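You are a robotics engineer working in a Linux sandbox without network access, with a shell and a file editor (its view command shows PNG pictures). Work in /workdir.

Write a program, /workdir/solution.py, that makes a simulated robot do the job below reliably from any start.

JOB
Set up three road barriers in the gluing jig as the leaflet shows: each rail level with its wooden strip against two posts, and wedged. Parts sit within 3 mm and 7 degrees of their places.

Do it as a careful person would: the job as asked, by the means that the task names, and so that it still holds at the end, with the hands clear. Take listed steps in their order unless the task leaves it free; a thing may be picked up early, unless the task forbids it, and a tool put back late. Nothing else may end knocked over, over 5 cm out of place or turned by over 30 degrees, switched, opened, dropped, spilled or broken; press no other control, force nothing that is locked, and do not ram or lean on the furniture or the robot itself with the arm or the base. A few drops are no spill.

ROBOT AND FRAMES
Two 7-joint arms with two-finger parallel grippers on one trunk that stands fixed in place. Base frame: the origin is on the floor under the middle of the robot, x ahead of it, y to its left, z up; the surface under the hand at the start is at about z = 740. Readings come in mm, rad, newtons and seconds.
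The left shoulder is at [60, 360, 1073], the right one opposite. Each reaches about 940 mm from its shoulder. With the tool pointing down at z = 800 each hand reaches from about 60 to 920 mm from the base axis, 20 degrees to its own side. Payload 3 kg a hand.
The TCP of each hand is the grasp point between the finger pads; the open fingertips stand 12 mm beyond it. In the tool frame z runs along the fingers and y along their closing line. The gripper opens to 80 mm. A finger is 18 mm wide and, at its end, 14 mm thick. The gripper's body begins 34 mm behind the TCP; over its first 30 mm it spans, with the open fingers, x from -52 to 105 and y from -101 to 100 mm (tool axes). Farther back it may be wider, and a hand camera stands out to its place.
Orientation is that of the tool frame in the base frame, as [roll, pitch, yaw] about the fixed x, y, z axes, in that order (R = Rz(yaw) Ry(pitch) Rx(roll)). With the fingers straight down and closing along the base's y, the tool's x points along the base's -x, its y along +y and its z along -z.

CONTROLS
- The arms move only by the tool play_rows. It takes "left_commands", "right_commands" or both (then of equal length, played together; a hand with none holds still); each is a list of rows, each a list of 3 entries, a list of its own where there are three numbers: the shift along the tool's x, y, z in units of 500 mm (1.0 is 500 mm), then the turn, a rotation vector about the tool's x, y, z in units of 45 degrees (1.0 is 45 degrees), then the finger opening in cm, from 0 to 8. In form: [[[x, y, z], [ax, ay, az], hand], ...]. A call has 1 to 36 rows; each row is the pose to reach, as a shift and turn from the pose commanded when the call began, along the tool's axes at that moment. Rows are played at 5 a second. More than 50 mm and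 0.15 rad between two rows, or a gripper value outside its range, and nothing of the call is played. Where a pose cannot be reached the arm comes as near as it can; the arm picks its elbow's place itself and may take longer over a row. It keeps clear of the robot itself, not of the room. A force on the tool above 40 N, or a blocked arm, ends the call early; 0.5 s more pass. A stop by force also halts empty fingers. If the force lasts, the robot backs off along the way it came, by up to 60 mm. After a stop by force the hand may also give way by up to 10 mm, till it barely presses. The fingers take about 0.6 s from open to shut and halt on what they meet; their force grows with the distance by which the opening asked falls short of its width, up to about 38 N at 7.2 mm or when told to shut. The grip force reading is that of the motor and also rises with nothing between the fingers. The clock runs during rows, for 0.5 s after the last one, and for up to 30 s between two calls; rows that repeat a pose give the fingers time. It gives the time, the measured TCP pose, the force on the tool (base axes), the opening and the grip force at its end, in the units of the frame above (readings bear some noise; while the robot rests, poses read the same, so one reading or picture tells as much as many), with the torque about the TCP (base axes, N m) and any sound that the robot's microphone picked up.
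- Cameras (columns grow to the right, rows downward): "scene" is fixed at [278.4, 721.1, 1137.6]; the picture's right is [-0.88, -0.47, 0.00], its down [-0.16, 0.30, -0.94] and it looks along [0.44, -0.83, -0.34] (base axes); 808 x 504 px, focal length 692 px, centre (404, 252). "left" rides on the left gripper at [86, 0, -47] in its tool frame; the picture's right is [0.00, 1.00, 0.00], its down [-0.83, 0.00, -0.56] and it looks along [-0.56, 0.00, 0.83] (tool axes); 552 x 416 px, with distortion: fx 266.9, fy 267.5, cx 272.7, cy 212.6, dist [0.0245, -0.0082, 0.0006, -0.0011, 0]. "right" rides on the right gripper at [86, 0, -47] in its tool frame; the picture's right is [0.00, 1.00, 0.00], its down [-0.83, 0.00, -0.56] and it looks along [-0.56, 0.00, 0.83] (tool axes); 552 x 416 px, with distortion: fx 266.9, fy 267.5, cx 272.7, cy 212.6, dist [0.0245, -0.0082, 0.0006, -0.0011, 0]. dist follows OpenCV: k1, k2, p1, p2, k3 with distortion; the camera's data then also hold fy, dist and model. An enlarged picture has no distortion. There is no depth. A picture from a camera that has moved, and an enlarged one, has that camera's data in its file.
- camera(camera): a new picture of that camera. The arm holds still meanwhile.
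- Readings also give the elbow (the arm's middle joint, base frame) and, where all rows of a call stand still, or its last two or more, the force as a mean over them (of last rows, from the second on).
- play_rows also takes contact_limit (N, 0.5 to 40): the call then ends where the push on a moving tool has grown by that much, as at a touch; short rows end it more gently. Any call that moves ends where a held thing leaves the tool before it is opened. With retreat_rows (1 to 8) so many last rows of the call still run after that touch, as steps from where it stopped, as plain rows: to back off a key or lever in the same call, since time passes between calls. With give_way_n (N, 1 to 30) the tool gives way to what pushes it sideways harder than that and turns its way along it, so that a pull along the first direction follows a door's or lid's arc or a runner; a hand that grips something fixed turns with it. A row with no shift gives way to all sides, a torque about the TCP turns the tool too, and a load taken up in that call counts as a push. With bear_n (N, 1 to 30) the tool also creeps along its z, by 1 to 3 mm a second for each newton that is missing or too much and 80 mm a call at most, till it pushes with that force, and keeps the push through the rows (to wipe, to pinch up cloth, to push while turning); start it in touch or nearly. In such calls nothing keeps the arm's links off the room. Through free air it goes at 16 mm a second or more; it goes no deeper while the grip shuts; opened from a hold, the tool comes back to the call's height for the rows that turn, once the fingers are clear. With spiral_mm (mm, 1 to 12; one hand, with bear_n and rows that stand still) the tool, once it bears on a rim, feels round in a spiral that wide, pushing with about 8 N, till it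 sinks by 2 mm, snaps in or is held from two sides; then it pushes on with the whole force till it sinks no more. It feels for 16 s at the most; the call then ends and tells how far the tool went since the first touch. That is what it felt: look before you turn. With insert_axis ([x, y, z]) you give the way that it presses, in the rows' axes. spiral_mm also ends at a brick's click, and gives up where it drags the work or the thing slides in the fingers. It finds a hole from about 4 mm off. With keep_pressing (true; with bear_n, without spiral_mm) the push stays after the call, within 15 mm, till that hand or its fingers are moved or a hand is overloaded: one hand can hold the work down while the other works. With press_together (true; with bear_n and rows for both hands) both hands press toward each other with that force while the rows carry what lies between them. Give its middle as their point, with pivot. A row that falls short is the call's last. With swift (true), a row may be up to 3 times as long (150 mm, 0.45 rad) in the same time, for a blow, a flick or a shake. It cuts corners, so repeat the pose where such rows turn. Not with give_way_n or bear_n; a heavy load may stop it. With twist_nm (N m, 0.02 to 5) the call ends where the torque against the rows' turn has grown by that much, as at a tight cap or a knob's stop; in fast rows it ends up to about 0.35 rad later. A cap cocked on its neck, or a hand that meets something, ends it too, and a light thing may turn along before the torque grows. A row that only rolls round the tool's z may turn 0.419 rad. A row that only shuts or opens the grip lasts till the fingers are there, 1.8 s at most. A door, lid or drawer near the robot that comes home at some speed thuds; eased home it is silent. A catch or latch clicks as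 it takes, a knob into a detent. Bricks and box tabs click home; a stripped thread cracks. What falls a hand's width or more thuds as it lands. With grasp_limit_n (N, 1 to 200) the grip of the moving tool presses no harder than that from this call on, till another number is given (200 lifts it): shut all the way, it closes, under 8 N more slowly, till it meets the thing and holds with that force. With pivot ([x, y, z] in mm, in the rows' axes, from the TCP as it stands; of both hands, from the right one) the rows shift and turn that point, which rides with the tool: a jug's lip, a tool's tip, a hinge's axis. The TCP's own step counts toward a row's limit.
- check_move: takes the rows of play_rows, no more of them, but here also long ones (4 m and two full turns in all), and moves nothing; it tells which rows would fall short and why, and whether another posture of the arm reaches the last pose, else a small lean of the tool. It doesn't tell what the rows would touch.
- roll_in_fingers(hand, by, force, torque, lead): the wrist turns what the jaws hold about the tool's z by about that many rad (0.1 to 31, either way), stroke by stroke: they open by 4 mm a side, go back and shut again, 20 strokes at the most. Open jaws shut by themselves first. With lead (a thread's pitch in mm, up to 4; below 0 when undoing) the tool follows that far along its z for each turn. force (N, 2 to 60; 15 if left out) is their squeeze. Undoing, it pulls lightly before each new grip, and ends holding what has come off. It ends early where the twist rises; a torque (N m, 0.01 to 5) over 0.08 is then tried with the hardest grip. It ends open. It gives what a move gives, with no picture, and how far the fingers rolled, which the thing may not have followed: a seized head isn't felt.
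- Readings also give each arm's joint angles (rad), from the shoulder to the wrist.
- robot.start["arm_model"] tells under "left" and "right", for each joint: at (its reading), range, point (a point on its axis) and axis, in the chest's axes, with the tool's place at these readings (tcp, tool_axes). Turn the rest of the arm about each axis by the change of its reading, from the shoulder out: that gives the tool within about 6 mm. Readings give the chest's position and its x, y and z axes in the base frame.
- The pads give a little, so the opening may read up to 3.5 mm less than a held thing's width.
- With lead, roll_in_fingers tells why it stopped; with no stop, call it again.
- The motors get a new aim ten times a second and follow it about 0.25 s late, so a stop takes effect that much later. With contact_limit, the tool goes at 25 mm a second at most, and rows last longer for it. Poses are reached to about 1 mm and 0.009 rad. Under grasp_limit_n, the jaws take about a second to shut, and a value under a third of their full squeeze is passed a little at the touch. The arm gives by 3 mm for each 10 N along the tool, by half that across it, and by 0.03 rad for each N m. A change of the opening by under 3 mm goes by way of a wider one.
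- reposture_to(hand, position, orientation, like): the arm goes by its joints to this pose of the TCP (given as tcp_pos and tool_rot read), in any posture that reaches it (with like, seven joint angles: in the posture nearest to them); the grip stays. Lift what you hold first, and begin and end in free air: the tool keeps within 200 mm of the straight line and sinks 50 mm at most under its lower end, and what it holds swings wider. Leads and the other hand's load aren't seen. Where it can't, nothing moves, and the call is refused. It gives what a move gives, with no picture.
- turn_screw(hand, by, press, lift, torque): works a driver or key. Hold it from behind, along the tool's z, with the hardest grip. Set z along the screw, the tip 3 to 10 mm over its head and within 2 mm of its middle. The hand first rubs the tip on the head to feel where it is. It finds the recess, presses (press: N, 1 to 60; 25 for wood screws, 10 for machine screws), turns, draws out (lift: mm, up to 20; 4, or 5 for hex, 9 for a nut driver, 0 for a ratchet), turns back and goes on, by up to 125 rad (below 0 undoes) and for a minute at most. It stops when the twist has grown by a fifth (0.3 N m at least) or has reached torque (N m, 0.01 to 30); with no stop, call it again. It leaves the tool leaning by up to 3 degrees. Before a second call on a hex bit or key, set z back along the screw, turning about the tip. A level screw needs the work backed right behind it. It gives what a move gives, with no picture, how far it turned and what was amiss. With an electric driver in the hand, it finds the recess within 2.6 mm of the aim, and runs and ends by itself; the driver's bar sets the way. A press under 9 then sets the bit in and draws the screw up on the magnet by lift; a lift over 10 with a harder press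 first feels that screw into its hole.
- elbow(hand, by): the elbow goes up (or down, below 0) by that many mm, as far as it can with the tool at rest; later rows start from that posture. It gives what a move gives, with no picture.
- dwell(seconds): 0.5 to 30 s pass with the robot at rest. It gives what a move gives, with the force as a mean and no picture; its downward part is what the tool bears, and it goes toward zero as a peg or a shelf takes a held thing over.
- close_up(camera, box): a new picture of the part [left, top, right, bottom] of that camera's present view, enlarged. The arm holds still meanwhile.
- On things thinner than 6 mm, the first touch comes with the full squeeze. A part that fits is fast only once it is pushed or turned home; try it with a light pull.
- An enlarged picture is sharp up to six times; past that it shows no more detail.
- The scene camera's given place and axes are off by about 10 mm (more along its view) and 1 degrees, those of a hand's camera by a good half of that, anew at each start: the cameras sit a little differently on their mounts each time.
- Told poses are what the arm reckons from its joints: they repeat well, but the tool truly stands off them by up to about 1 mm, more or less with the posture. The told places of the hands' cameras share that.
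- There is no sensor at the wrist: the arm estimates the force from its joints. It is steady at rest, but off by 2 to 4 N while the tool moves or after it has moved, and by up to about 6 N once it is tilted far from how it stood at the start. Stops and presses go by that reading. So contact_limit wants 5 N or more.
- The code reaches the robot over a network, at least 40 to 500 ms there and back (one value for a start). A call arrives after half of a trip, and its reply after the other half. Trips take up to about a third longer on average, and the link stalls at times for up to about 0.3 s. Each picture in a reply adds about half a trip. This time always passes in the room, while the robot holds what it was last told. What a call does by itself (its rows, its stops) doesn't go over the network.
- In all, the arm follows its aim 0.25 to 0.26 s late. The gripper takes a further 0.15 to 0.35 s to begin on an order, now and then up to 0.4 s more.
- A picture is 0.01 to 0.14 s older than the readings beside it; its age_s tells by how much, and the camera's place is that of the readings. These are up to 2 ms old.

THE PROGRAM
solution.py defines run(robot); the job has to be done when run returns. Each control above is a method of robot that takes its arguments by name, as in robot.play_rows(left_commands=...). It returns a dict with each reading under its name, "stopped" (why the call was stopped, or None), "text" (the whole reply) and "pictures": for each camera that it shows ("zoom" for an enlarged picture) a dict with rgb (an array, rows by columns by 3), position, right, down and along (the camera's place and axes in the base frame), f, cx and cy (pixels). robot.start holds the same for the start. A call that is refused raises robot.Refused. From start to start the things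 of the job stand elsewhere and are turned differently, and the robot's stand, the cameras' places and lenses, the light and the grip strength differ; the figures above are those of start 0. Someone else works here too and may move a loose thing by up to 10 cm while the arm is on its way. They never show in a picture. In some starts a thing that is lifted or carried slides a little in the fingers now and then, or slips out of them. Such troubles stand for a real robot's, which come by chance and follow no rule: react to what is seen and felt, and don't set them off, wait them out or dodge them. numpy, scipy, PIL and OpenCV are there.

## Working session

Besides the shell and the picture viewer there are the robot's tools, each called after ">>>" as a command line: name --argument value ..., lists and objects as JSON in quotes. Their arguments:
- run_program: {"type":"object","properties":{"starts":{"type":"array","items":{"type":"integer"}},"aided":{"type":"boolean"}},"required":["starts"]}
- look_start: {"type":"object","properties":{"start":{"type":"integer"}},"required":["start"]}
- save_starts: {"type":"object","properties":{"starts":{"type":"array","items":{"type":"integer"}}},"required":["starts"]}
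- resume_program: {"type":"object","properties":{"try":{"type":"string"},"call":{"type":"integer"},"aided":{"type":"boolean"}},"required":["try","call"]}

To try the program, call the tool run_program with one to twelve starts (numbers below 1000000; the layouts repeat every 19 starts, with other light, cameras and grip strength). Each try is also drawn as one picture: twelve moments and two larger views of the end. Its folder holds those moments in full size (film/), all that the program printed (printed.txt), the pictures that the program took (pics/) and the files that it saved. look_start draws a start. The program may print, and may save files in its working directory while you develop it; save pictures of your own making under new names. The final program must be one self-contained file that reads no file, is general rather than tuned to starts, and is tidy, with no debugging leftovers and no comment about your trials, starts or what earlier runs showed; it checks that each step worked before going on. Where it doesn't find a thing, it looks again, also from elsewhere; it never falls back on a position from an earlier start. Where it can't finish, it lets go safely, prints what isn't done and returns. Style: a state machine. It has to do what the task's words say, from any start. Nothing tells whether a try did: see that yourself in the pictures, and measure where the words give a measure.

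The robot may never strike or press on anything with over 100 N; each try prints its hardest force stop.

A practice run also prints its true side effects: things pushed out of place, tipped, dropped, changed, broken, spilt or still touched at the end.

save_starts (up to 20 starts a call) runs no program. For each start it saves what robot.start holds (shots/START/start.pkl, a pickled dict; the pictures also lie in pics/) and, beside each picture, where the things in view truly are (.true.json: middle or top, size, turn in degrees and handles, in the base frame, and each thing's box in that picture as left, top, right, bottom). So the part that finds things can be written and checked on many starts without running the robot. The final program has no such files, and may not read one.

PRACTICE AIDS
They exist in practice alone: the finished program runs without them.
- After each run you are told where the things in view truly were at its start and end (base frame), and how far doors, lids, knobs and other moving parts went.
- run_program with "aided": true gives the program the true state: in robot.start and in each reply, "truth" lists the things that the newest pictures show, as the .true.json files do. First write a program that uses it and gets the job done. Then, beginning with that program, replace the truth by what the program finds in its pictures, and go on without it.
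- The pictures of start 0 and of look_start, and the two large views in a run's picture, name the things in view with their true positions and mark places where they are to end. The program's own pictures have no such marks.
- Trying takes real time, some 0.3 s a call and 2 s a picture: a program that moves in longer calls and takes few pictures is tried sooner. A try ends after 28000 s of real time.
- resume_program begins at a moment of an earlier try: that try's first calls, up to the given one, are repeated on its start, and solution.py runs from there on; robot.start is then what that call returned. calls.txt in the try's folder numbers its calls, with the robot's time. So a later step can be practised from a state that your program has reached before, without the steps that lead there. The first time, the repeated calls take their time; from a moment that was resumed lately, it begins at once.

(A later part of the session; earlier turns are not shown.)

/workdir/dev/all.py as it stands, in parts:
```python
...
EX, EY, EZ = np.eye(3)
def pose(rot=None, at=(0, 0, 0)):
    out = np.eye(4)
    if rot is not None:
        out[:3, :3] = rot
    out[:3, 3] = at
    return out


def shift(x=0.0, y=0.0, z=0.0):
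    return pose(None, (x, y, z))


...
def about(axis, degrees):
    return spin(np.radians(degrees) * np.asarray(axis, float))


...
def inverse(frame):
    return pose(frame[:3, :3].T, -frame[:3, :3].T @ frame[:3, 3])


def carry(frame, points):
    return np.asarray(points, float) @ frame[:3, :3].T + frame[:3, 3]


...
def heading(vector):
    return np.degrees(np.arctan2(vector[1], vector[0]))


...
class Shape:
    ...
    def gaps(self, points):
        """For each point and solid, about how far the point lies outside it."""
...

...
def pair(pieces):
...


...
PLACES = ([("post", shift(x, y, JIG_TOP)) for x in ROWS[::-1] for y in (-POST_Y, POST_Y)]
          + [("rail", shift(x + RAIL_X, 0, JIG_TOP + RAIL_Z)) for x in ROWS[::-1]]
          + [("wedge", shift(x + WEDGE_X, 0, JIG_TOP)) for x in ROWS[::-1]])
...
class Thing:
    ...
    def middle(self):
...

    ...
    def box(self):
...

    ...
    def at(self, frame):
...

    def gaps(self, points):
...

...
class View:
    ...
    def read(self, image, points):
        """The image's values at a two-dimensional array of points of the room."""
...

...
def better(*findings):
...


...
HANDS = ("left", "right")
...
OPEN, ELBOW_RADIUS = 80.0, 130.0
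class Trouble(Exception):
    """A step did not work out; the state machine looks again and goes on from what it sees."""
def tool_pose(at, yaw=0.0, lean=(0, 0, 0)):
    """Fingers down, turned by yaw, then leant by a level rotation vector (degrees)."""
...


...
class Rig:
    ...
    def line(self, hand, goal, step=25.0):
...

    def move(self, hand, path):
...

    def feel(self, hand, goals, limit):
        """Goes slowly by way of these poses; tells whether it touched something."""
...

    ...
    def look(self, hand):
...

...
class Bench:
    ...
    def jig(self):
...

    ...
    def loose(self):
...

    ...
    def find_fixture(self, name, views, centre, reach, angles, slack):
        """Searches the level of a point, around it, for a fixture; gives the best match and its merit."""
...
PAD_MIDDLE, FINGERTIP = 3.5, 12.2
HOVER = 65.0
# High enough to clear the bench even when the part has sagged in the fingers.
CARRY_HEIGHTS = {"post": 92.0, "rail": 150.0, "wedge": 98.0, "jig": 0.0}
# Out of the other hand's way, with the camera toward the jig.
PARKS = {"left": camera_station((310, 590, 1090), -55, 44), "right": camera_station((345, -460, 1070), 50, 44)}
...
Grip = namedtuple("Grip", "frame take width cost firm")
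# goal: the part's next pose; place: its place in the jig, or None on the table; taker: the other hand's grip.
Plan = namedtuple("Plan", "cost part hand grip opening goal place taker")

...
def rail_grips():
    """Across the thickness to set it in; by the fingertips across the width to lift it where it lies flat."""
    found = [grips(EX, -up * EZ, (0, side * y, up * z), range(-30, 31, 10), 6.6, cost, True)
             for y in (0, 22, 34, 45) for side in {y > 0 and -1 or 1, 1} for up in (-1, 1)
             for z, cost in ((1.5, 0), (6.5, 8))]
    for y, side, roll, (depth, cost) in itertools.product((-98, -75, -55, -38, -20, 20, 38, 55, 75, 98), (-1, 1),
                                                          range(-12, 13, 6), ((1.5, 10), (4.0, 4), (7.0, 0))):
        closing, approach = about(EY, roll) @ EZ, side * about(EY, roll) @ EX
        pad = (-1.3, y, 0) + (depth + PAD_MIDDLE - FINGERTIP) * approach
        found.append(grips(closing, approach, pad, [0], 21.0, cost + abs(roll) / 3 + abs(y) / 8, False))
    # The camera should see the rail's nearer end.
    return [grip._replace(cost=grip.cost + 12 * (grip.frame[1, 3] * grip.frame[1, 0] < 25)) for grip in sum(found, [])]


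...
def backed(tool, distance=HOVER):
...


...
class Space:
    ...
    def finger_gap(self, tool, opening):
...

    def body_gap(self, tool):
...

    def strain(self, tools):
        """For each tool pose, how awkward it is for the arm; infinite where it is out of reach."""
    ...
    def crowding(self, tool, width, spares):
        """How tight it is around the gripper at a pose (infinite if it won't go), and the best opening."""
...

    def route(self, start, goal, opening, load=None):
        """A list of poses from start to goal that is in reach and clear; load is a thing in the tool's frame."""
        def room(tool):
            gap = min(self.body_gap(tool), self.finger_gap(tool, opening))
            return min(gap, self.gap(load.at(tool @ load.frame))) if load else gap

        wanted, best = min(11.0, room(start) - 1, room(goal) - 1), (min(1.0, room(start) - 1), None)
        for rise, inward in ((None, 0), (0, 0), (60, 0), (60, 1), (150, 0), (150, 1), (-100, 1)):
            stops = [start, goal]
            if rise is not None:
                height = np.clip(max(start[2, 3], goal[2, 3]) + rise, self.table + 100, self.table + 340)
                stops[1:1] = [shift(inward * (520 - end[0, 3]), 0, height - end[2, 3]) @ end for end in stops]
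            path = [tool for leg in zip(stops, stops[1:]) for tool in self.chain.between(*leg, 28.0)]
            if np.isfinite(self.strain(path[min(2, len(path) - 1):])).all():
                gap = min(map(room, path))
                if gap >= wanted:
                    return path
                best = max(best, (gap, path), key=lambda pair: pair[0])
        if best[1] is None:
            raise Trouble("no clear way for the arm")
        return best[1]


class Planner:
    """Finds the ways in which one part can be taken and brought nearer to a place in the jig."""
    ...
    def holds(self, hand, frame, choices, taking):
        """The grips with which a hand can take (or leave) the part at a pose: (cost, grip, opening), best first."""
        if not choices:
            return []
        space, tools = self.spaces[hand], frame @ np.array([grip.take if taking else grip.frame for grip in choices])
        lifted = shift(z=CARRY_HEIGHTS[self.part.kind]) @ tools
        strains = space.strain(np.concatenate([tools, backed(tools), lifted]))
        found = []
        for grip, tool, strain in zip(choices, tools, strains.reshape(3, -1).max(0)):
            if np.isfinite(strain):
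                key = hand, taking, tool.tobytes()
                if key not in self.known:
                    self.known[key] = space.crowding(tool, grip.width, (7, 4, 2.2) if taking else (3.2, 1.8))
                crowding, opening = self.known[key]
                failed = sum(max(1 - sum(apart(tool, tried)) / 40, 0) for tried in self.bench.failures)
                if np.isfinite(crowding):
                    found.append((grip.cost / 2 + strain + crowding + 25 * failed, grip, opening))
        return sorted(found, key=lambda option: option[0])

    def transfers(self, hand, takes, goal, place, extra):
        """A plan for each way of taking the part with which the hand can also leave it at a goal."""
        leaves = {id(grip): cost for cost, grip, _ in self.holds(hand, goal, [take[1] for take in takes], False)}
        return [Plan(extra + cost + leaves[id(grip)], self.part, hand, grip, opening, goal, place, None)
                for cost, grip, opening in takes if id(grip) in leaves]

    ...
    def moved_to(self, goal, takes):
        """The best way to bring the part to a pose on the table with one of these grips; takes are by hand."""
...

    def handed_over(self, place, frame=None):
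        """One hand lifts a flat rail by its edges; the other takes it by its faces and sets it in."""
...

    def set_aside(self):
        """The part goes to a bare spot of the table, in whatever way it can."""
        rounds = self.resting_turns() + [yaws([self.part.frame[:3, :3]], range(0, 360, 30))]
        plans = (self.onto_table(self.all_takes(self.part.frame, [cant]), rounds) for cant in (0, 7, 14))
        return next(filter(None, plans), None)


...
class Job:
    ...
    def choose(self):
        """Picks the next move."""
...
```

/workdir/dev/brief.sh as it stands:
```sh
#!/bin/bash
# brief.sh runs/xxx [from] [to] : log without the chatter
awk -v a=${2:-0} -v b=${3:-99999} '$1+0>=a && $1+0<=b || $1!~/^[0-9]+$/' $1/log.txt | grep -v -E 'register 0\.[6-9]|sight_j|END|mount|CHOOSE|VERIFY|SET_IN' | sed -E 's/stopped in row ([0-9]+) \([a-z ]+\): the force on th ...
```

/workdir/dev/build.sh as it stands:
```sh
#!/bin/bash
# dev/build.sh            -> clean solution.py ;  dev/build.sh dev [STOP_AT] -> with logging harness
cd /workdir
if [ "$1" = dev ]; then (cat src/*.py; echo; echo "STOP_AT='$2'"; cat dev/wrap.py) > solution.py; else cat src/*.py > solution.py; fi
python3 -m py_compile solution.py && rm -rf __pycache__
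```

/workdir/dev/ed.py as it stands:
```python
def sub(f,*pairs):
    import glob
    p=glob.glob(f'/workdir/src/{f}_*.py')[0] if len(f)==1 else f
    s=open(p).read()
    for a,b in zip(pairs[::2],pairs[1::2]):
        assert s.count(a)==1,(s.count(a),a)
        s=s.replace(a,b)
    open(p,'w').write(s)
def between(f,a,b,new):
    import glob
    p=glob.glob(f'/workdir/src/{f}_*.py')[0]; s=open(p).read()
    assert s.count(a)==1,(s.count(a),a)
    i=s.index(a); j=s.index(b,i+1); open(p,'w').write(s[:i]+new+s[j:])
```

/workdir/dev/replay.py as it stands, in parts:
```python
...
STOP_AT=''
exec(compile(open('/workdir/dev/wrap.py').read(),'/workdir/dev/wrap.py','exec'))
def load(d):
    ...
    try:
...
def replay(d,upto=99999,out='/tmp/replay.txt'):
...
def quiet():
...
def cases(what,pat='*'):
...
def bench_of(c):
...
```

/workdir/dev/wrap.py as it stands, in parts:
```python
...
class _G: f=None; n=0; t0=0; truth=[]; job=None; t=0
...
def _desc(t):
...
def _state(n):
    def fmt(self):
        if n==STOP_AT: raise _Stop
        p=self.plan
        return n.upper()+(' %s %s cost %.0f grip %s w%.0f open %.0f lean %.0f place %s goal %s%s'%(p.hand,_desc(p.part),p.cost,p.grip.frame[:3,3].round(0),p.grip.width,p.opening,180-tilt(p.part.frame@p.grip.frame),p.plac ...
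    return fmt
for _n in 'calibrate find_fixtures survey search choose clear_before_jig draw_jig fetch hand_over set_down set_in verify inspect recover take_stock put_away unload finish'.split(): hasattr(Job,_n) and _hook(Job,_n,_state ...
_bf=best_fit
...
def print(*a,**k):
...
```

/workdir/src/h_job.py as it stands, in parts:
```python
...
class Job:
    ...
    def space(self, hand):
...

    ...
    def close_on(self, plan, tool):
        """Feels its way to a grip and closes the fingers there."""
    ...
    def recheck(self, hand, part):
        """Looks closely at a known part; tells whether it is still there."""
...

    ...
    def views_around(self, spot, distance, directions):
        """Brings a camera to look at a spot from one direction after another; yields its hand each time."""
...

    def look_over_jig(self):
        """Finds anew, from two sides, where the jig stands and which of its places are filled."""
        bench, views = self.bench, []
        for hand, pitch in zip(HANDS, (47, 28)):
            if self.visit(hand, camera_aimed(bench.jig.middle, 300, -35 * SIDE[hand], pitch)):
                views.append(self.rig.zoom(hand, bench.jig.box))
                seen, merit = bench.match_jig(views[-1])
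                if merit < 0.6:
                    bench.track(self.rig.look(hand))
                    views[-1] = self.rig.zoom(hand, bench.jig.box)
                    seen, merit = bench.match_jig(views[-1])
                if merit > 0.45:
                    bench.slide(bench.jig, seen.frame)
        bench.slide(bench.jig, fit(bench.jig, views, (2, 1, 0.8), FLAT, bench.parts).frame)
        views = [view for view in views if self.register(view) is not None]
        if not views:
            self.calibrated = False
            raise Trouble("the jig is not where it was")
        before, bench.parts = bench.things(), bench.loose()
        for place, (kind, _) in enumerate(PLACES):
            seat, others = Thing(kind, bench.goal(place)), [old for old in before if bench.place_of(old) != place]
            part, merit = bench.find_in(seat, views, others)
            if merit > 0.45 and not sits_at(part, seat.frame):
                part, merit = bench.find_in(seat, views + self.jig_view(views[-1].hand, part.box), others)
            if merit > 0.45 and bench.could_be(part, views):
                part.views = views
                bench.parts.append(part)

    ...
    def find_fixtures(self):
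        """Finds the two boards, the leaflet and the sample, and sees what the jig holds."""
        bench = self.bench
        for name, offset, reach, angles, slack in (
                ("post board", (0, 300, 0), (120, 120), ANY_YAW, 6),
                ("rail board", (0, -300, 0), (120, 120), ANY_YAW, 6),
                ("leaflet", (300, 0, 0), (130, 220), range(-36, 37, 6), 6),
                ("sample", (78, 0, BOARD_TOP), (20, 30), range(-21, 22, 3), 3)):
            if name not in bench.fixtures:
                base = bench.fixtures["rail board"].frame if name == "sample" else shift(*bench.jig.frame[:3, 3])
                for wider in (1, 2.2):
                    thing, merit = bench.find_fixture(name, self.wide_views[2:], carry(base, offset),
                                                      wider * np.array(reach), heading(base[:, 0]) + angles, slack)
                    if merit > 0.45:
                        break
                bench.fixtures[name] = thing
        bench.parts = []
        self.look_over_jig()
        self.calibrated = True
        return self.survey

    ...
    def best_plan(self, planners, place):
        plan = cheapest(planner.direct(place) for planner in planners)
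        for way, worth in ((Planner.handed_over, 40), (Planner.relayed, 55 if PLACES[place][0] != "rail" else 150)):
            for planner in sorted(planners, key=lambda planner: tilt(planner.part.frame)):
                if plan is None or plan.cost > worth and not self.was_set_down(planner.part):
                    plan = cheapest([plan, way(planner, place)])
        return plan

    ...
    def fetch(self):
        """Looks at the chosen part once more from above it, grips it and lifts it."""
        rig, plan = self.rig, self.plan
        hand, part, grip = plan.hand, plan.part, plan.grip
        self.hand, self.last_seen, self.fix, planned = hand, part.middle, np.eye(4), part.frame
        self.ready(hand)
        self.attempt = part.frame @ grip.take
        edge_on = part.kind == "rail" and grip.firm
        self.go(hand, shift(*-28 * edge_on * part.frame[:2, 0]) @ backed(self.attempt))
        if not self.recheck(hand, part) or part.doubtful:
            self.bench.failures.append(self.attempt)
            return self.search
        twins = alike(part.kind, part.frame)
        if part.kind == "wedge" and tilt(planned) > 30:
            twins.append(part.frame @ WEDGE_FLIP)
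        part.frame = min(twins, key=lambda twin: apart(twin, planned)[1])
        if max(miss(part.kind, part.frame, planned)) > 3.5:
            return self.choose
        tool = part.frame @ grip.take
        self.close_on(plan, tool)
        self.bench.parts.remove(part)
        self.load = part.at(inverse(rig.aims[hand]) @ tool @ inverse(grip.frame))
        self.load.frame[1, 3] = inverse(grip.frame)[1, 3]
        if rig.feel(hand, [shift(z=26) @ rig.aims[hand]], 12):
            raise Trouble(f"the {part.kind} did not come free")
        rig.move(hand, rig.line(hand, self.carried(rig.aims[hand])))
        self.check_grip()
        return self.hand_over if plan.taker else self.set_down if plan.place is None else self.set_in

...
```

View /tmp/m.png

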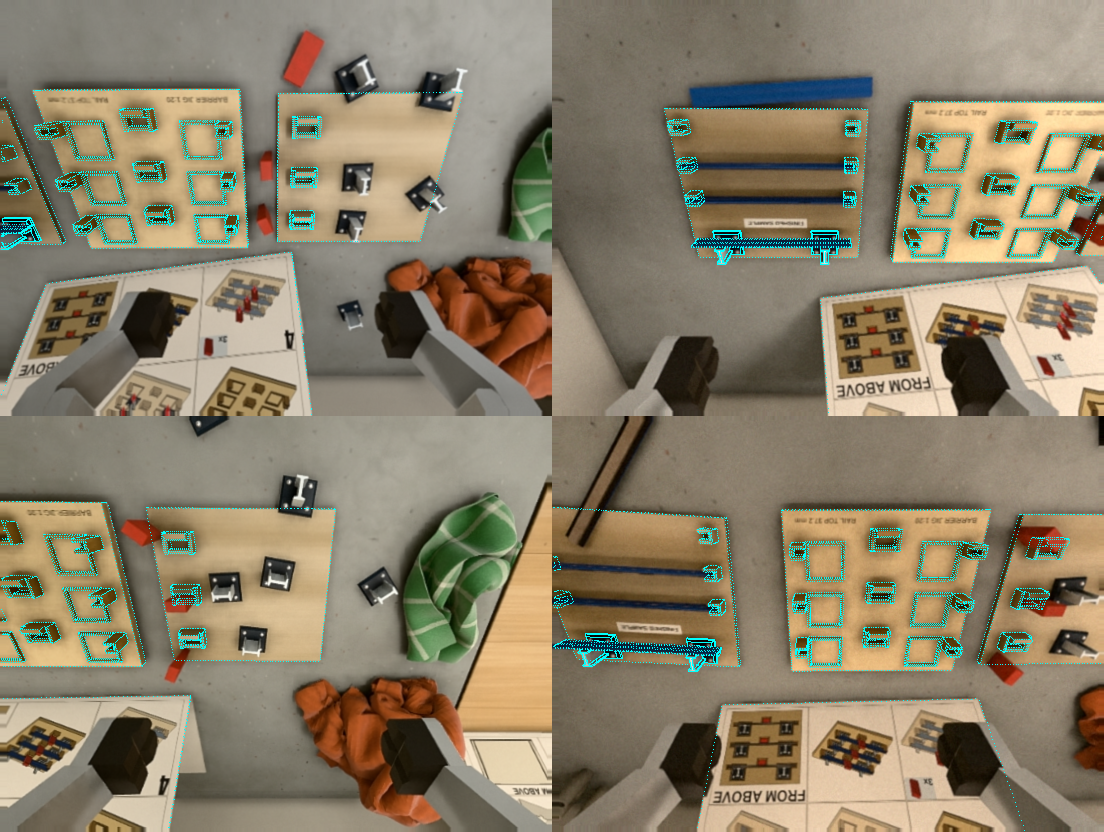

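```bash
cd /workdir; grep -E "leaflet" runs/022_start36/log.txt runs/021_start17/log.txt | cut -c1-170; python3 - <<'EOF'
exec(open('/workdir/dev/ed.py').read())
between('h','''                for wider in (1, 2.2):''','''        bench.parts = []
''','''                self.look_for(name, carry(base, offset), np.array(reach), heading(base[:, 0]) + angles, slack)
''')
sub('h','''    def look_over_jig(self):''','''    def look_for(self, name, centre, reach, angles, slack):
        """Finds a fixture in the pictures at hand, or else in new ones and farther afield."""
        bench = self.bench
        found = bench.find_fixture(name, self.wide_views[2:], centre, reach, angles, slack)
        bench.fixtures[name] = found[0]
        if found[1] < 0.53:
            self.wide_views += [self.rig.look(hand) for hand in self.views_around(centre, 480, ((0, 45), (-30, 45)))]
            found = better(*(bench.find_fixture(name, self.wide_views[2:], centre, wider * reach, angles, slack)
                             for wider in (1, 2.2)))
            bench.fixtures[name] = found[0]

    def look_over_jig(self):''')

# planner: clear way above a grip
sub('g','''    def route(self, start, goal, opening, load=None):''','''    def open_above(self, tool, lift):
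        """Whether the open gripper can come to a pose along its fingers, and rise from it."""
        ways = [way for share in (0.5, 1) for way in (backed(tool, share * HOVER), shift(z=share * lift) @ tool)]
        return all(self.body_gap(way) > 5 for way in ways) and self.finger_gap(backed(tool), OPEN) > 3

    def route(self, start, goal, opening, load=None):''',
'''        wanted, best = min(11.0, room(start) - 1, room(goal) - 1), (min(1.0, room(start) - 1), None)''',
'''        wanted, best = min(11.0, room(start) - 1, max(room(goal) - 1, 1.0)), (min(1.0, room(start) - 1), None)''',
'''                    self.known[key] = space.crowding(tool, grip.width, (7, 4, 2.2) if taking else (3.2, 1.8))
''','''                    self.known[key] = space.crowding(tool, grip.width, (7, 4, 2.2) if taking else (3.2, 1.8))
                    if np.isfinite(self.known[key][0]) and not space.open_above(tool, lift):
                        self.known[key] = np.inf, None
''',
'''        lifted = shift(z=CARRY_HEIGHTS[self.part.kind]) @ tools
        strains = space.strain(np.concatenate([tools, backed(tools), lifted]))
''','''        lift = CARRY_HEIGHTS[self.part.kind]
        strains = space.strain(np.concatenate([tools, backed(tools), shift(z=lift) @ tools]))
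''',
'cost + abs(roll) / 3 + abs(y) / 8','cost + abs(roll) + abs(y) / 8',
'''# goal: the part's next pose; place: its place in the jig, or None on the table; taker: the other hand's grip.
Plan = namedtuple("Plan", "cost part hand grip opening goal place taker")''',
'''# goal: the part's next pose; place: its place in the jig, or None on the table; taker: the other hand's grip;
# sliding: the part is not lifted but slid under the fingertips.
Plan = namedtuple("Plan", "cost part hand grip opening goal place taker sliding", defaults=(None, False))''',
'hand, grip, opening, goal, place, None)','hand, grip, opening, goal, place)',
'''    def set_aside(self):''','''    def slides(self):
        """The poses to which the part can slide without meeting anything, the roomiest and nearest first."""
        part, points = self.part, self.spaces["left"].points
        points, found = points[part.gaps(points) < 170], []
        least = min(part.gaps(points).min(initial=2), 2) - 1
        for angle in heading(part.frame[:, 1]) + np.arange(0, 360, 45):
            for distance in range(5, 145, 5):
                slid = part.at(shift(*distance * about(EZ, angle) @ EX) @ part.frame)
                room = slid.gaps(points).min(initial=28)
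                if room < least or slid.box[:, 0].min() < NEAR_EDGE:
                    break
                if distance in (15, 35, 70, 105, 140):
                    found.append((distance / 20 - room, slid.frame))
        return [frame for _, frame in sorted(found, key=lambda pair: pair[0])]

    def slid_clear(self, place):
        """A rail that lies too close to something for the fingers is first slid into the open."""
        rail = self.part
        if rail.kind != "rail" or abs(rail.frame[2, 0]) < 0.7:
            return None
        presses = []
        for turn, aside in itertools.product((-90, 90), (0, -3, 3)):
            tool = tool_pose(rail.middle + (rail.shape.high[0] + FINGERTIP) * EZ, heading(rail.frame[:, 1]) + turn)
            frame = inverse(rail.frame) @ tool @ shift(x=aside)
            presses.append(Grip(frame, frame, 36.0, abs(aside), False))
        takes = {hand: self.holds(hand, rail.frame, presses, True) for hand in HANDS}
        roll = np.degrees(np.arctan(rail.frame[2, 2] / rail.frame[2, 0]))
        for goal in self.slides():
            plan = self.moved_to(goal, takes)
            then = plan and self.handed_over(place, goal @ pose(about(EY, -roll)))
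            if then:
                return plan._replace(cost=then.cost + 12, sliding=True)
        return None

    def set_aside(self):''',
'''HOVER = 65.0
''','''HOVER = 65.0
# Nothing is slid nearer to the robot than this.
NEAR_EDGE = 340.0
''')
sub('h','''        for way, worth in ((Planner.handed_over, 40), (Planner.relayed, 55 if PLACES[place][0] != "rail" else 150)):''',
'''        for way, worth in ((Planner.handed_over, 40), (Planner.slid_clear, 56),
                           (Planner.relayed, 55 if PLACES[place][0] != "rail" else 150)):''',
'''        tool = part.frame @ grip.take
        self.close_on(plan, tool)
''','''        return self.slide_clear if plan.sliding else self.pick_up

    def slide_clear(self):
        """Presses the fingertips on a rail that lies in a tight spot and slides it into the open."""
        rig, hand, rail = self.rig, self.hand, self.plan.part
        rig.grip(hand, self.plan.opening)
        if not rig.feel(hand, [backed(rail.frame @ self.plan.grip.take, back) for back in (55, 6, 3, 0, -3, -6)], 6):
            raise Trouble("the fingertips did not meet the rail")
        pressed = shift(z=-3.5) @ rig.aims[hand]
        rig.move(hand, [pressed])
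        rig.feel(hand, [shift(*(self.plan.goal - rail.frame)[:2, 3]) @ pressed], 15)
        rail.frame = shift(*(rig.aims[hand] - pressed)[:2, 3]) @ rail.frame
        rail.views, rail.doubtful, self.last_seen = [], True, rail.middle
        rig.move(hand, rig.line(hand, shift(z=1.5 * HOVER) @ rig.aims[hand]))
        rig.grip(hand, OPEN)
        return self.choose if self.recheck(hand, rail) and not rail.doubtful else self.search

    def pick_up(self):
        """Grips the chosen part and lifts it."""
        rig, plan = self.rig, self.plan
        hand, part, grip = plan.hand, plan.part, plan.grip
        tool = part.frame @ grip.take
        self.close_on(plan, tool)
''',
'''        """Looks at the chosen part once more from above it, grips it and lifts it."""
        rig, plan = self.rig, self.plan
        hand, part, grip''','''        """Goes to the chosen part and looks at it once more from above it."""
        plan = self.plan
        hand, part, grip''')
EOF
awk 'length>120' src/*.py; sed -n '/def fetch/,/def slide_clear/p' src/h_job.py; cat dev/b_plan.py
```

```text
runs/022_start36/log.txt: 78  126      find_fixture 0.34 leaflet [1045.8 -167.6  875.5] tilt 0.0 yaw 2.6 | true d 23.9 tilt 0 yaw 3.0 moved 7.4 1.4
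runs/022_start36/log.txt: 78  128      find_fixture 0.34 leaflet [1045.8 -167.6  875.5] tilt 0.0 yaw 2.6 | true d 23.9 tilt 0 yaw 3.0 moved 7.4 1.4
runs/022_start36/log.txt:619 1148 END leaflet [1045.9 -168.3  875.5] tilt 0.0 yaw 2.5 None
runs/021_start17/log.txt: 80   73      find_fixture 0.59 leaflet [1045.9 -158.4  875.6] tilt 0.0 yaw 2.7 | true d 22.2 tilt 0 yaw 3.0 moved 9.1 0.7
runs/021_start17/log.txt:672  900 END leaflet [1045.8 -158.6  875.6] tilt 0.0 yaw 2.6 None
    def fetch(self):
        """Goes to the chosen part and looks at it once more from above it."""
        plan = self.plan
        hand, part, grip = plan.hand, plan.part, plan.grip
        self.hand, self.last_seen, self.fix, planned = hand, part.middle, np.eye(4), part.frame
        self.ready(hand)
        self.attempt = part.frame @ grip.take
        edge_on = part.kind == "rail" and grip.firm
        self.go(hand, shift(*-28 * edge_on * part.frame[:2, 0]) @ backed(self.attempt))
        if not self.recheck(hand, part) or part.doubtful:
            self.bench.failures.append(self.attempt)
            return self.search
        twins = alike(part.kind, part.frame)
        if part.kind == "wedge" and tilt(planned) > 30:
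            twins.append(part.frame @ WEDGE_FLIP)
        part.frame = min(twins, key=lambda twin: apart(twin, planned)[1])
        if max(miss(part.kind, part.frame, planned)) > 3.5:
            return self.choose
        return self.slide_clear if plan.sliding else self.pick_up

    def slide_clear(self):
"""random dead-end test of the planner: b_plan.py job kind seed count [onjig]"""
exec(open('/workdir/dev/replay.py').read()); quiet()
name,kind,seed,count=sys.argv[1],sys.argv[2],int(sys.argv[3]),int(sys.argv[4]); onjig=len(sys.argv)>5
job=restore(name); b=job.bench
for t in b.things(): t.shape=SHAPES[t.kind]
def dropped(t):
    t.frame[2,3]+=b.table+80-t.bottom
    while t.bottom>b.table+.01 and min(o.gaps(t.skin[::2]).min() for o in b.things())>.3: t.frame[2,3]-=.5
    return t
def scene(i):
    rng=np.random.default_rng(seed*1000+i)
    place=int(rng.choice([p for p in range(12) if PLACES[p][0]==kind]))
    b.parts=[Thing(PLACES[p][0],b.goal(p)) for p in range(place)]
    b.parts+=[Thing(k,b.fixtures[n].frame@f) for n,k,f in HOLDERS if k=='wedge'!=kind]
    b.failures=[]; b.cloth_give=6; job.set_downs=[]; job.moves=0
    while 1:
        rest=LYING[kind][rng.integers(len(LYING[kind]))]
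        R=about(EZ,rng.uniform(0,360))@rest
        if onjig: R=spin(rng.normal(0,.3 if kind!='rail' else .05,3))@R; at=b.jig.middle+rng.uniform(-110,110,3)
        else: at=np.array([rng.uniform(430,b.jig.middle[0]+130),b.jig.middle[1]+rng.uniform(-400,450),0])
        t=dropped(Thing(kind,pose(R,at-R@SHAPES[kind].middle)))
        if np.linalg.norm(b.cloth[:,:2]-t.middle[:2],axis=1).min()<30 or t.middle[0]>830: continue
        if onjig:
            near=[o for o in b.things() if np.linalg.norm(o.middle-t.middle)<o.shape.radius+t.shape.radius+40]
            P=np.vstack([o.skin for o in near]); P=P[(np.linalg.norm(P-t.middle,axis=1)<t.shape.radius+60)&(P[:,2]>b.table+5)]
            for k in range(700):
                u=t.at(shift(*rng.normal(0,1.2,3)-(0,0,.5))@turned(t.frame,spin(rng.normal(0,1,3)*(.05 if kind!='rail' else .012)+(kind=='rail')*t.frame[:3,1]*rng.normal(0,.08)),t.middle))
                Q=P[np.linalg.norm(P-u.middle,axis=1)<t.shape.radius]
                if u.middle[2]<t.middle[2] and u.bottom>b.table and(not len(Q) or u.gaps(Q).min()>0): t=u
        if onjig or abs(b.floor([t.middle])[0,2]-t.bottom)<1: break
    b.parts.append(t); return t,place
if __name__=='__main__' and count:
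  for i in eval(os.environ.get("ONLY","range(count)")):
    t,place=scene(i); s='%2d place %d %s:'%(i,place,_desc(t)); t0=time.time(); _G.t0=t0
    for step in range(16):
        try: job.choose()
        except Trouble: s+=' DEAD'; break
        p=job.plan; s+=' %s%s%d'%(p.hand[0],'' if p.part is t else '*'+p.part.kind,p.cost)+('>t%d'%tilt(p.goal) if p.place is None else '')
        if p.place is not None:
            p.part.frame=b.goal(p.place)
            if len(b.empty_places())<12-place: break
            continue
        f=p.goal
        if p.part.kind!='rail' and tilt(f)<45: f=pose(about(EZ,heading(f[:,0])),(*f[:2,3],b.table))
        elif np.allclose(f[2,:3],p.part.frame[2,:3]) or p.part.kind=='rail' and abs(f[2,2])>.9:
            s+='='
        p.part.frame=f; job.set_downs.append((p.part.kind,p.part.middle))
    else: s+=' LOOP'
    print(s,'%.0fs'%(time.time()-t0),flush=True)
```

```bash
cd /workdir; python3 - <<'EOF'
exec(open('/workdir/dev/ed.py').read())
sub('h','''            self.bench.failures.append(self.attempt)
        self.attempt = None
''','''            self.bench.failures.append(self.attempt)
        if self.plan and self.plan.part in self.bench.loose():
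            self.plan.part.doubtful = True
        self.attempt = None
''')
sub('dev/wrap.py',"draw_jig fetch hand_over","draw_jig fetch slide_clear hand_over","' HANDOVER' if p.taker else ''","' HANDOVER' if p.taker else ' SLIDE' if getattr(p,'sliding',0) else ''")
sub('dev/brief.sh','register 0','match_jig 0')
sub('dev/b_plan.py',"        f=p.goal\n","        f=p.goal\n        if p.sliding: s+='S'; p.part.frame=f; continue\n")
EOF
cat > /tmp/t.py <<'EOF'
exec(open('/workdir/dev/replay.py').read()); quiet(); _G.t0=time.time()
for run,n in (('022_start13',483),('022_start15',453),('022_start15',500),('022_start16',461),('022_start14',363)):
    job=pickle.load(open(f'data/jobs/cal_{run}.job','rb'))
    c=[c for c in cases('look_over_jig',run) if c['n']<=n][-1]; job.bench=job.rig.bench=b=bench_of(c); b.wall=b.jig.middle[1]-622
    t0=time.time()
    try: job.choose()
    except Trouble as e: print(e); continue
    p=job.plan; print(run,n,'%.0fs'%(time.time()-t0),p.hand,_desc(p.part),'cost %.0f'%p.cost,p.sliding,(p.goal-p.part.frame)[:3,3].round(),p.opening)
EOF
OMP_NUM_THREADS=1 python3 /tmp/t.py; ls /tmp/*.job | grep -v cal_
```

```text
022_start13 483 8s right rail [ 520.5 -241.8  743.7] tilt 90.0 yaw 3.2 | true d 1.1 tilt 90 yaw 3.0 cost 53 True [-35.  -2.   0.] 50.0
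022_start15 453 10s right rail [ 561.6 -307.6  745.1] tilt 71.2 yaw 8.3 | true d 0.8 tilt 69 yaw 8.0 cost 53 True [-35.  -5.   0.] 50.0
no rail can be brought to its place
022_start16 461 7s right rail [ 527.9 -322.1  748.6] tilt 90.4 yaw -117.9 | true d 0.6 tilt 91 yaw 62.0 cost 41 False [ 95. 303.  36.] 35.0
022_start14 363 4s right rail [ 486.3 -422.4  743.7] tilt 90.0 yaw -132.6 | true d 5.4 tilt 88 yaw 228.0 cost 50 False [151. 302.  41.] 35.0
/tmp/015_start0.job
/tmp/015_start1.job
/tmp/015_start3.job
/tmp/015_start4.job
/tmp/a.job
/tmp/s11.job
/tmp/s19.job
/tmp/s22.job
/tmp/s8.job
/tmp/s9.job
```

```bash
cd /workdir; cp /tmp/s*.job data/jobs/; dev/brief.sh runs/022_start15 460 500 | grep -v track | cut -c1-150 | head -20; export OMP_NUM_THREADS=1; timeout 500 python3 dev/b_plan.py s8 rail 1 24 > /tmp/a.txt 2>&1 & (timeout 250 python3 dev/b_plan.py s19 post 1 20; timeout 250 python3 dev/b_plan.py s22 wedge 1 20) > /tmp/b.txt 2>&1; wait; cat /tmp/a.txt /tmp/b.txt | sed -E 's/ +/ /g'
```

```text
460 857 shut right -> 5.8 F [-6.4 -0.9 19.1] grip 40.9
460 857 TROUBLE the fingers did not close on the rail
460 857 RECOVER
462 860 feel right False short [0.3 0.2 0.9] F [2.3 0.7 0.7] w 13.7
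463 862 feel right False short [0.3 -0.5 0.8] F [0.7 1.3 -0.1] w 13.7
464 863 TAKE_STOCK
468 869 untwist left q [0.1 -0. 0.1 2.1 0. 1. -0.4] off 0.8 0.2
477 881 untwist right q [0.1 -0. -0. 2.1 0. 1. -0.4] off 0.3 0.2
480 893 SEARCH
484 900 update 0.31 rail [562.1 -307.6 745.1] tilt 71.2 yaw 7.4 | true d 6.5 tilt 90 yaw 3.0 moved 1.1 0.8
484 902 recognise rail at [561. -307. 746.]: 0.96 rail [568.3 -306.7 744.1] tilt 90.0 yaw -177.0 | true d 1.3 tilt 90 yaw 3.0
484 905 update 0.30 rail [561.9 -307.4 745.2] tilt 70.7 yaw 8.1 | true d 6.6 tilt 90 yaw 3.0 moved 0.3 0.2
484 905 recheck True 0.92 rail [568.3 -306.7 744.1] tilt 90.0 yaw -177.0 | true d 1.3 tilt 90 yaw 3.0
484 905 doubts 
484 936 TROUBLE no rail can be brought to its place
484 936 RECOVER
484 936 TAKE_STOCK
488 944 untwist left q [0.1 -0. 0. 2.1 0. 1. -0.4] off 0.1 0.2
496 964 SURVEY
500 973 recognise rail at [569. -309. 753.]: 0.97 rail [567.9 -306.3 744.1] tilt 90.0 yaw -177.0 | true d 1.1 tilt 90 yaw 3.0
Traceback (most recent call last):
 File "/workdir/dev/b_plan.py", line 4, in <module>
 job=restore(name); b=job.bench
 File "<string>", line 31, in restore
TypeError: Grip.__new__() missing 1 required positional argument: 'firm'
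Traceback (most recent call last):
 File "/workdir/dev/b_plan.py", line 36, in <module>
 try: job.choose()
 ~~~~~~~~~~^^
 File "/workdir/dev/wrap.py", line 89, in g
 fn(self,*a); return f(self,*a,**k)
 ~^^^^^^^^^^^^^
 File "/workdir/dev/wrap.py", line 35, in g
 r=f(self,*a,**k)
 File "/workdir/dev/all.py", line 2039, in choose
 if self.leeway > 5 and not Planner(self.rig, bench, Thing(kind, bench.goal(place)), bench.parts).reaches(place):
 ^^^^^^^^^^^
AttributeError: 'Job' object has no attribute 'leeway'
Traceback (most recent call last):
 File "/workdir/dev/b_plan.py", line 36, in <module>
 try: job.choose()
 ~~~~~~~~~~^^
 File "/workdir/dev/wrap.py", line 89, in g
 fn(self,*a); return f(self,*a,**k)
 ~^^^^^^^^^^^^^
 File "/workdir/dev/wrap.py", line 35, in g
 r=f(self,*a,**k)
 File "/workdir/dev/all.py", line 2039, in choose
 if self.leeway > 5 and not Planner(self.rig, bench, Thing(kind, bench.goal(place)), bench.parts).reaches(place):
 ^^^^^^^^^^^
AttributeError: 'Job' object has no attribute 'leeway'
```

```bash
cd /workdir; sed -i 's/^job=restore(name); b=job.bench/job=restore(name); b=job.bench; job.leeway=0/' dev/b_plan.py; export OMP_NUM_THREADS=1; timeout 540 python3 dev/b_plan.py s9 rail 1 24 > /tmp/a.txt 2>&1 & (timeout 270 python3 dev/b_plan.py s19 post 1 20; timeout 270 python3 dev/b_plan.py s22 wedge 1 20) > /tmp/b.txt 2>&1; wait; cat /tmp/a.txt /tmp/b.txt | sed -E 's/ +/ /g; s/\.[0-9]?//g; s/place //'
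```

```text
 0 6 rail [766 165 751] tilt 90 yaw -161: l51 2s
 1 8 rail [503 209 743] tilt 90 yaw 5: r50 5s
 2 7 rail [ 503 -417 743] tilt 90 yaw -160: r50 6s
 3 6 rail [482 245 743] tilt 90 yaw -177: l41 4s
 4 8 rail [ 484 -195 743] tilt 90 yaw 46: r40 6s
 5 7 rail [493 -97 743] tilt 90 yaw -8: l51 4s
 6 7 rail [620 214 751] tilt 90 yaw -117: l37 11s
 7 6 rail [446 174 743] tilt 90 yaw -231: l51 10s
 8 7 rail [514 316 743] tilt 90 yaw -67: l40 4s
 9 8 rail [ 449 -280 743] tilt 90 yaw -242: r51>t90S r39 8s
10 8 rail [ 439 -244 743] tilt 90 yaw 39: r40 3s
11 6 rail [ 512 -449 743] tilt 90 yaw -157: r44 3s
12 8 rail [ 655 -407 751] tilt 90 yaw -120: r50 5s
13 6 rail [720 166 751] tilt 90 yaw -3: l51 3s
14 7 rail [779 324 743] tilt 90 yaw -149: l47 3s
15 7 rail [ 679 -440 751] tilt 90 yaw -141: r40 4s
16 7 rail [653 230 751] tilt 90 yaw -94: l39 7s
17 8 rail [ 777 -283 743] tilt 90 yaw 84: r44 3s
18 8 rail [ 436 -437 743] tilt 90 yaw -229: r62>t90S r50 5s
19 7 rail [611 185 751] tilt 90 yaw -217: l42 6s
20 8 rail [459 81 743] tilt 90 yaw -257: r50 7s
21 6 rail [ 619 -424 751] tilt 90 yaw 32: r43 3s
22 8 rail [430 154 743] tilt 90 yaw -82: r40 11s
23 6 rail [ 464 -292 743] tilt 90 yaw -263: r43 2s
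 0 1 post [553 120 751] tilt 112 yaw -111: l58>t112= r68>t29 r12 21s
 1 5 post [512 209 751] tilt 112 yaw -174: l68>t29 l2 4s
 2 3 post [ 512 -418 751] tilt 112 yaw 19: r68>t29 r2 4s
 3 1 post [579 -12 751] tilt 112 yaw 80: r68>t29 r12 11s
 4 4 post [ 490 -196 754] tilt 103 yaw 46: l63>t14 r3 7s
 5 2 post [555 22 754] tilt 103 yaw -25: l69>t29 r3 4s
 6 3 post [ 560 -318 754] tilt 103 yaw -143: r64>t14 r3 2s
 7 0 post [ 711 -353 762] tilt 103 yaw -66: r69>t14 r3 2s
 8 2 post [525 316 754] tilt 103 yaw -67: r62>t14 r3 6s
 9 4 post [ 451 -281 754] tilt 103 yaw -242: r67>t14 r2 4s
10 4 post [ 741 -460 759] tilt 112 yaw -234: r58>t112= l68>t29 r3 12s
11 1 post [ 523 -450 754] tilt 103 yaw -157: r65>t14 r12 2s
12 4 post [534 211 754] tilt 103 yaw -79: r62>t14 r3 7s
13 0 post [756 165 759] tilt 112 yaw -183: l59>t112= r68>t29 r2 20s
14 3 post [823 323 754] tilt 103 yaw -149: l62>t14 r3 3s
15 3 post [ 711 -441 762] tilt 103 yaw -141: r82>t0 r3 4s
16 3 post [585 -27 754] tilt 103 yaw -200: l62>t14 r3 6s
17 5 post [ 496 -263 754] tilt 103 yaw -246: r67>t14 r2 4s
18 5 post [812 172 759] tilt 112 yaw -16: l59>t112= r68>t29 r2 17s
19 2 post [634 184 762] tilt 103 yaw -217: l83>t0 r3 3s
 0 9 wedge [ 594 -294 759] tilt 90 yaw -142: r60>t90= l70>t0 l3 8s
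 1 11 wedge [495 261 751] tilt 90 yaw 5: r67>t0 l3 3s
 2 10 wedge [ 495 -365 751] tilt 90 yaw -160: r51>t90= l70>t0 l3 14s
 3 9 wedge [548 40 769] tilt 90 yaw -99: l50>t90= r69>t0 l3 19s
 4 11 wedge [ 478 -143 746] tilt 90 yaw 46: r44>t90= l65>t0 l3 15s
 5 10 wedge [486 -45 751] tilt 90 yaw -8: l62>t90= l69>t0 l3 14s
 6 10 wedge [600 266 759] tilt 90 yaw -117: l69>t0 r5 3s
 7 9 wedge [445 226 751] tilt 90 yaw -231: l70>t0 l3 3s
 8 10 wedge [505 368 746] tilt 90 yaw -67: l78>t0 l4 2s
 9 11 wedge [ 447 -228 746] tilt 90 yaw -242: r70>t0 r4 5s
10 11 wedge [749 366 746] tilt 90 yaw -167: l65>t0 l3 3s
11 9 wedge [ 504 -397 744] tilt 84 yaw -157: r48>t84= l60>t0 r6 13s
12 11 wedge [513 263 744] tilt 84 yaw -79: r67>t84= l60>t0 r6 12s
13 9 wedge [689 218 759] tilt 90 yaw -3: r67>t0 l3 4s
14 10 wedge [742 376 744] tilt 84 yaw -149: l47>t84= l60>t0 r6 16s
15 10 wedge [ 653 -388 752] tilt 84 yaw -141: r46>t84= l60>t0 r6 14s
16 10 wedge [629 282 759] tilt 90 yaw -94: l65>t0 l3 2s
17 11 wedge [ 482 -210 746] tilt 90 yaw -246: l70>t0 l3 4s
18 11 wedge [733 224 759] tilt 90 yaw -196: l68>t0 l3 3s
19 10 wedge [592 237 754] tilt 90 yaw -217: l64>t0 l3 2s
```

```bash
cd /workdir; rm -rf dev/src_v9; cp -r src dev/src_v9; dev/build.sh dev
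```

```text
(no output)
```

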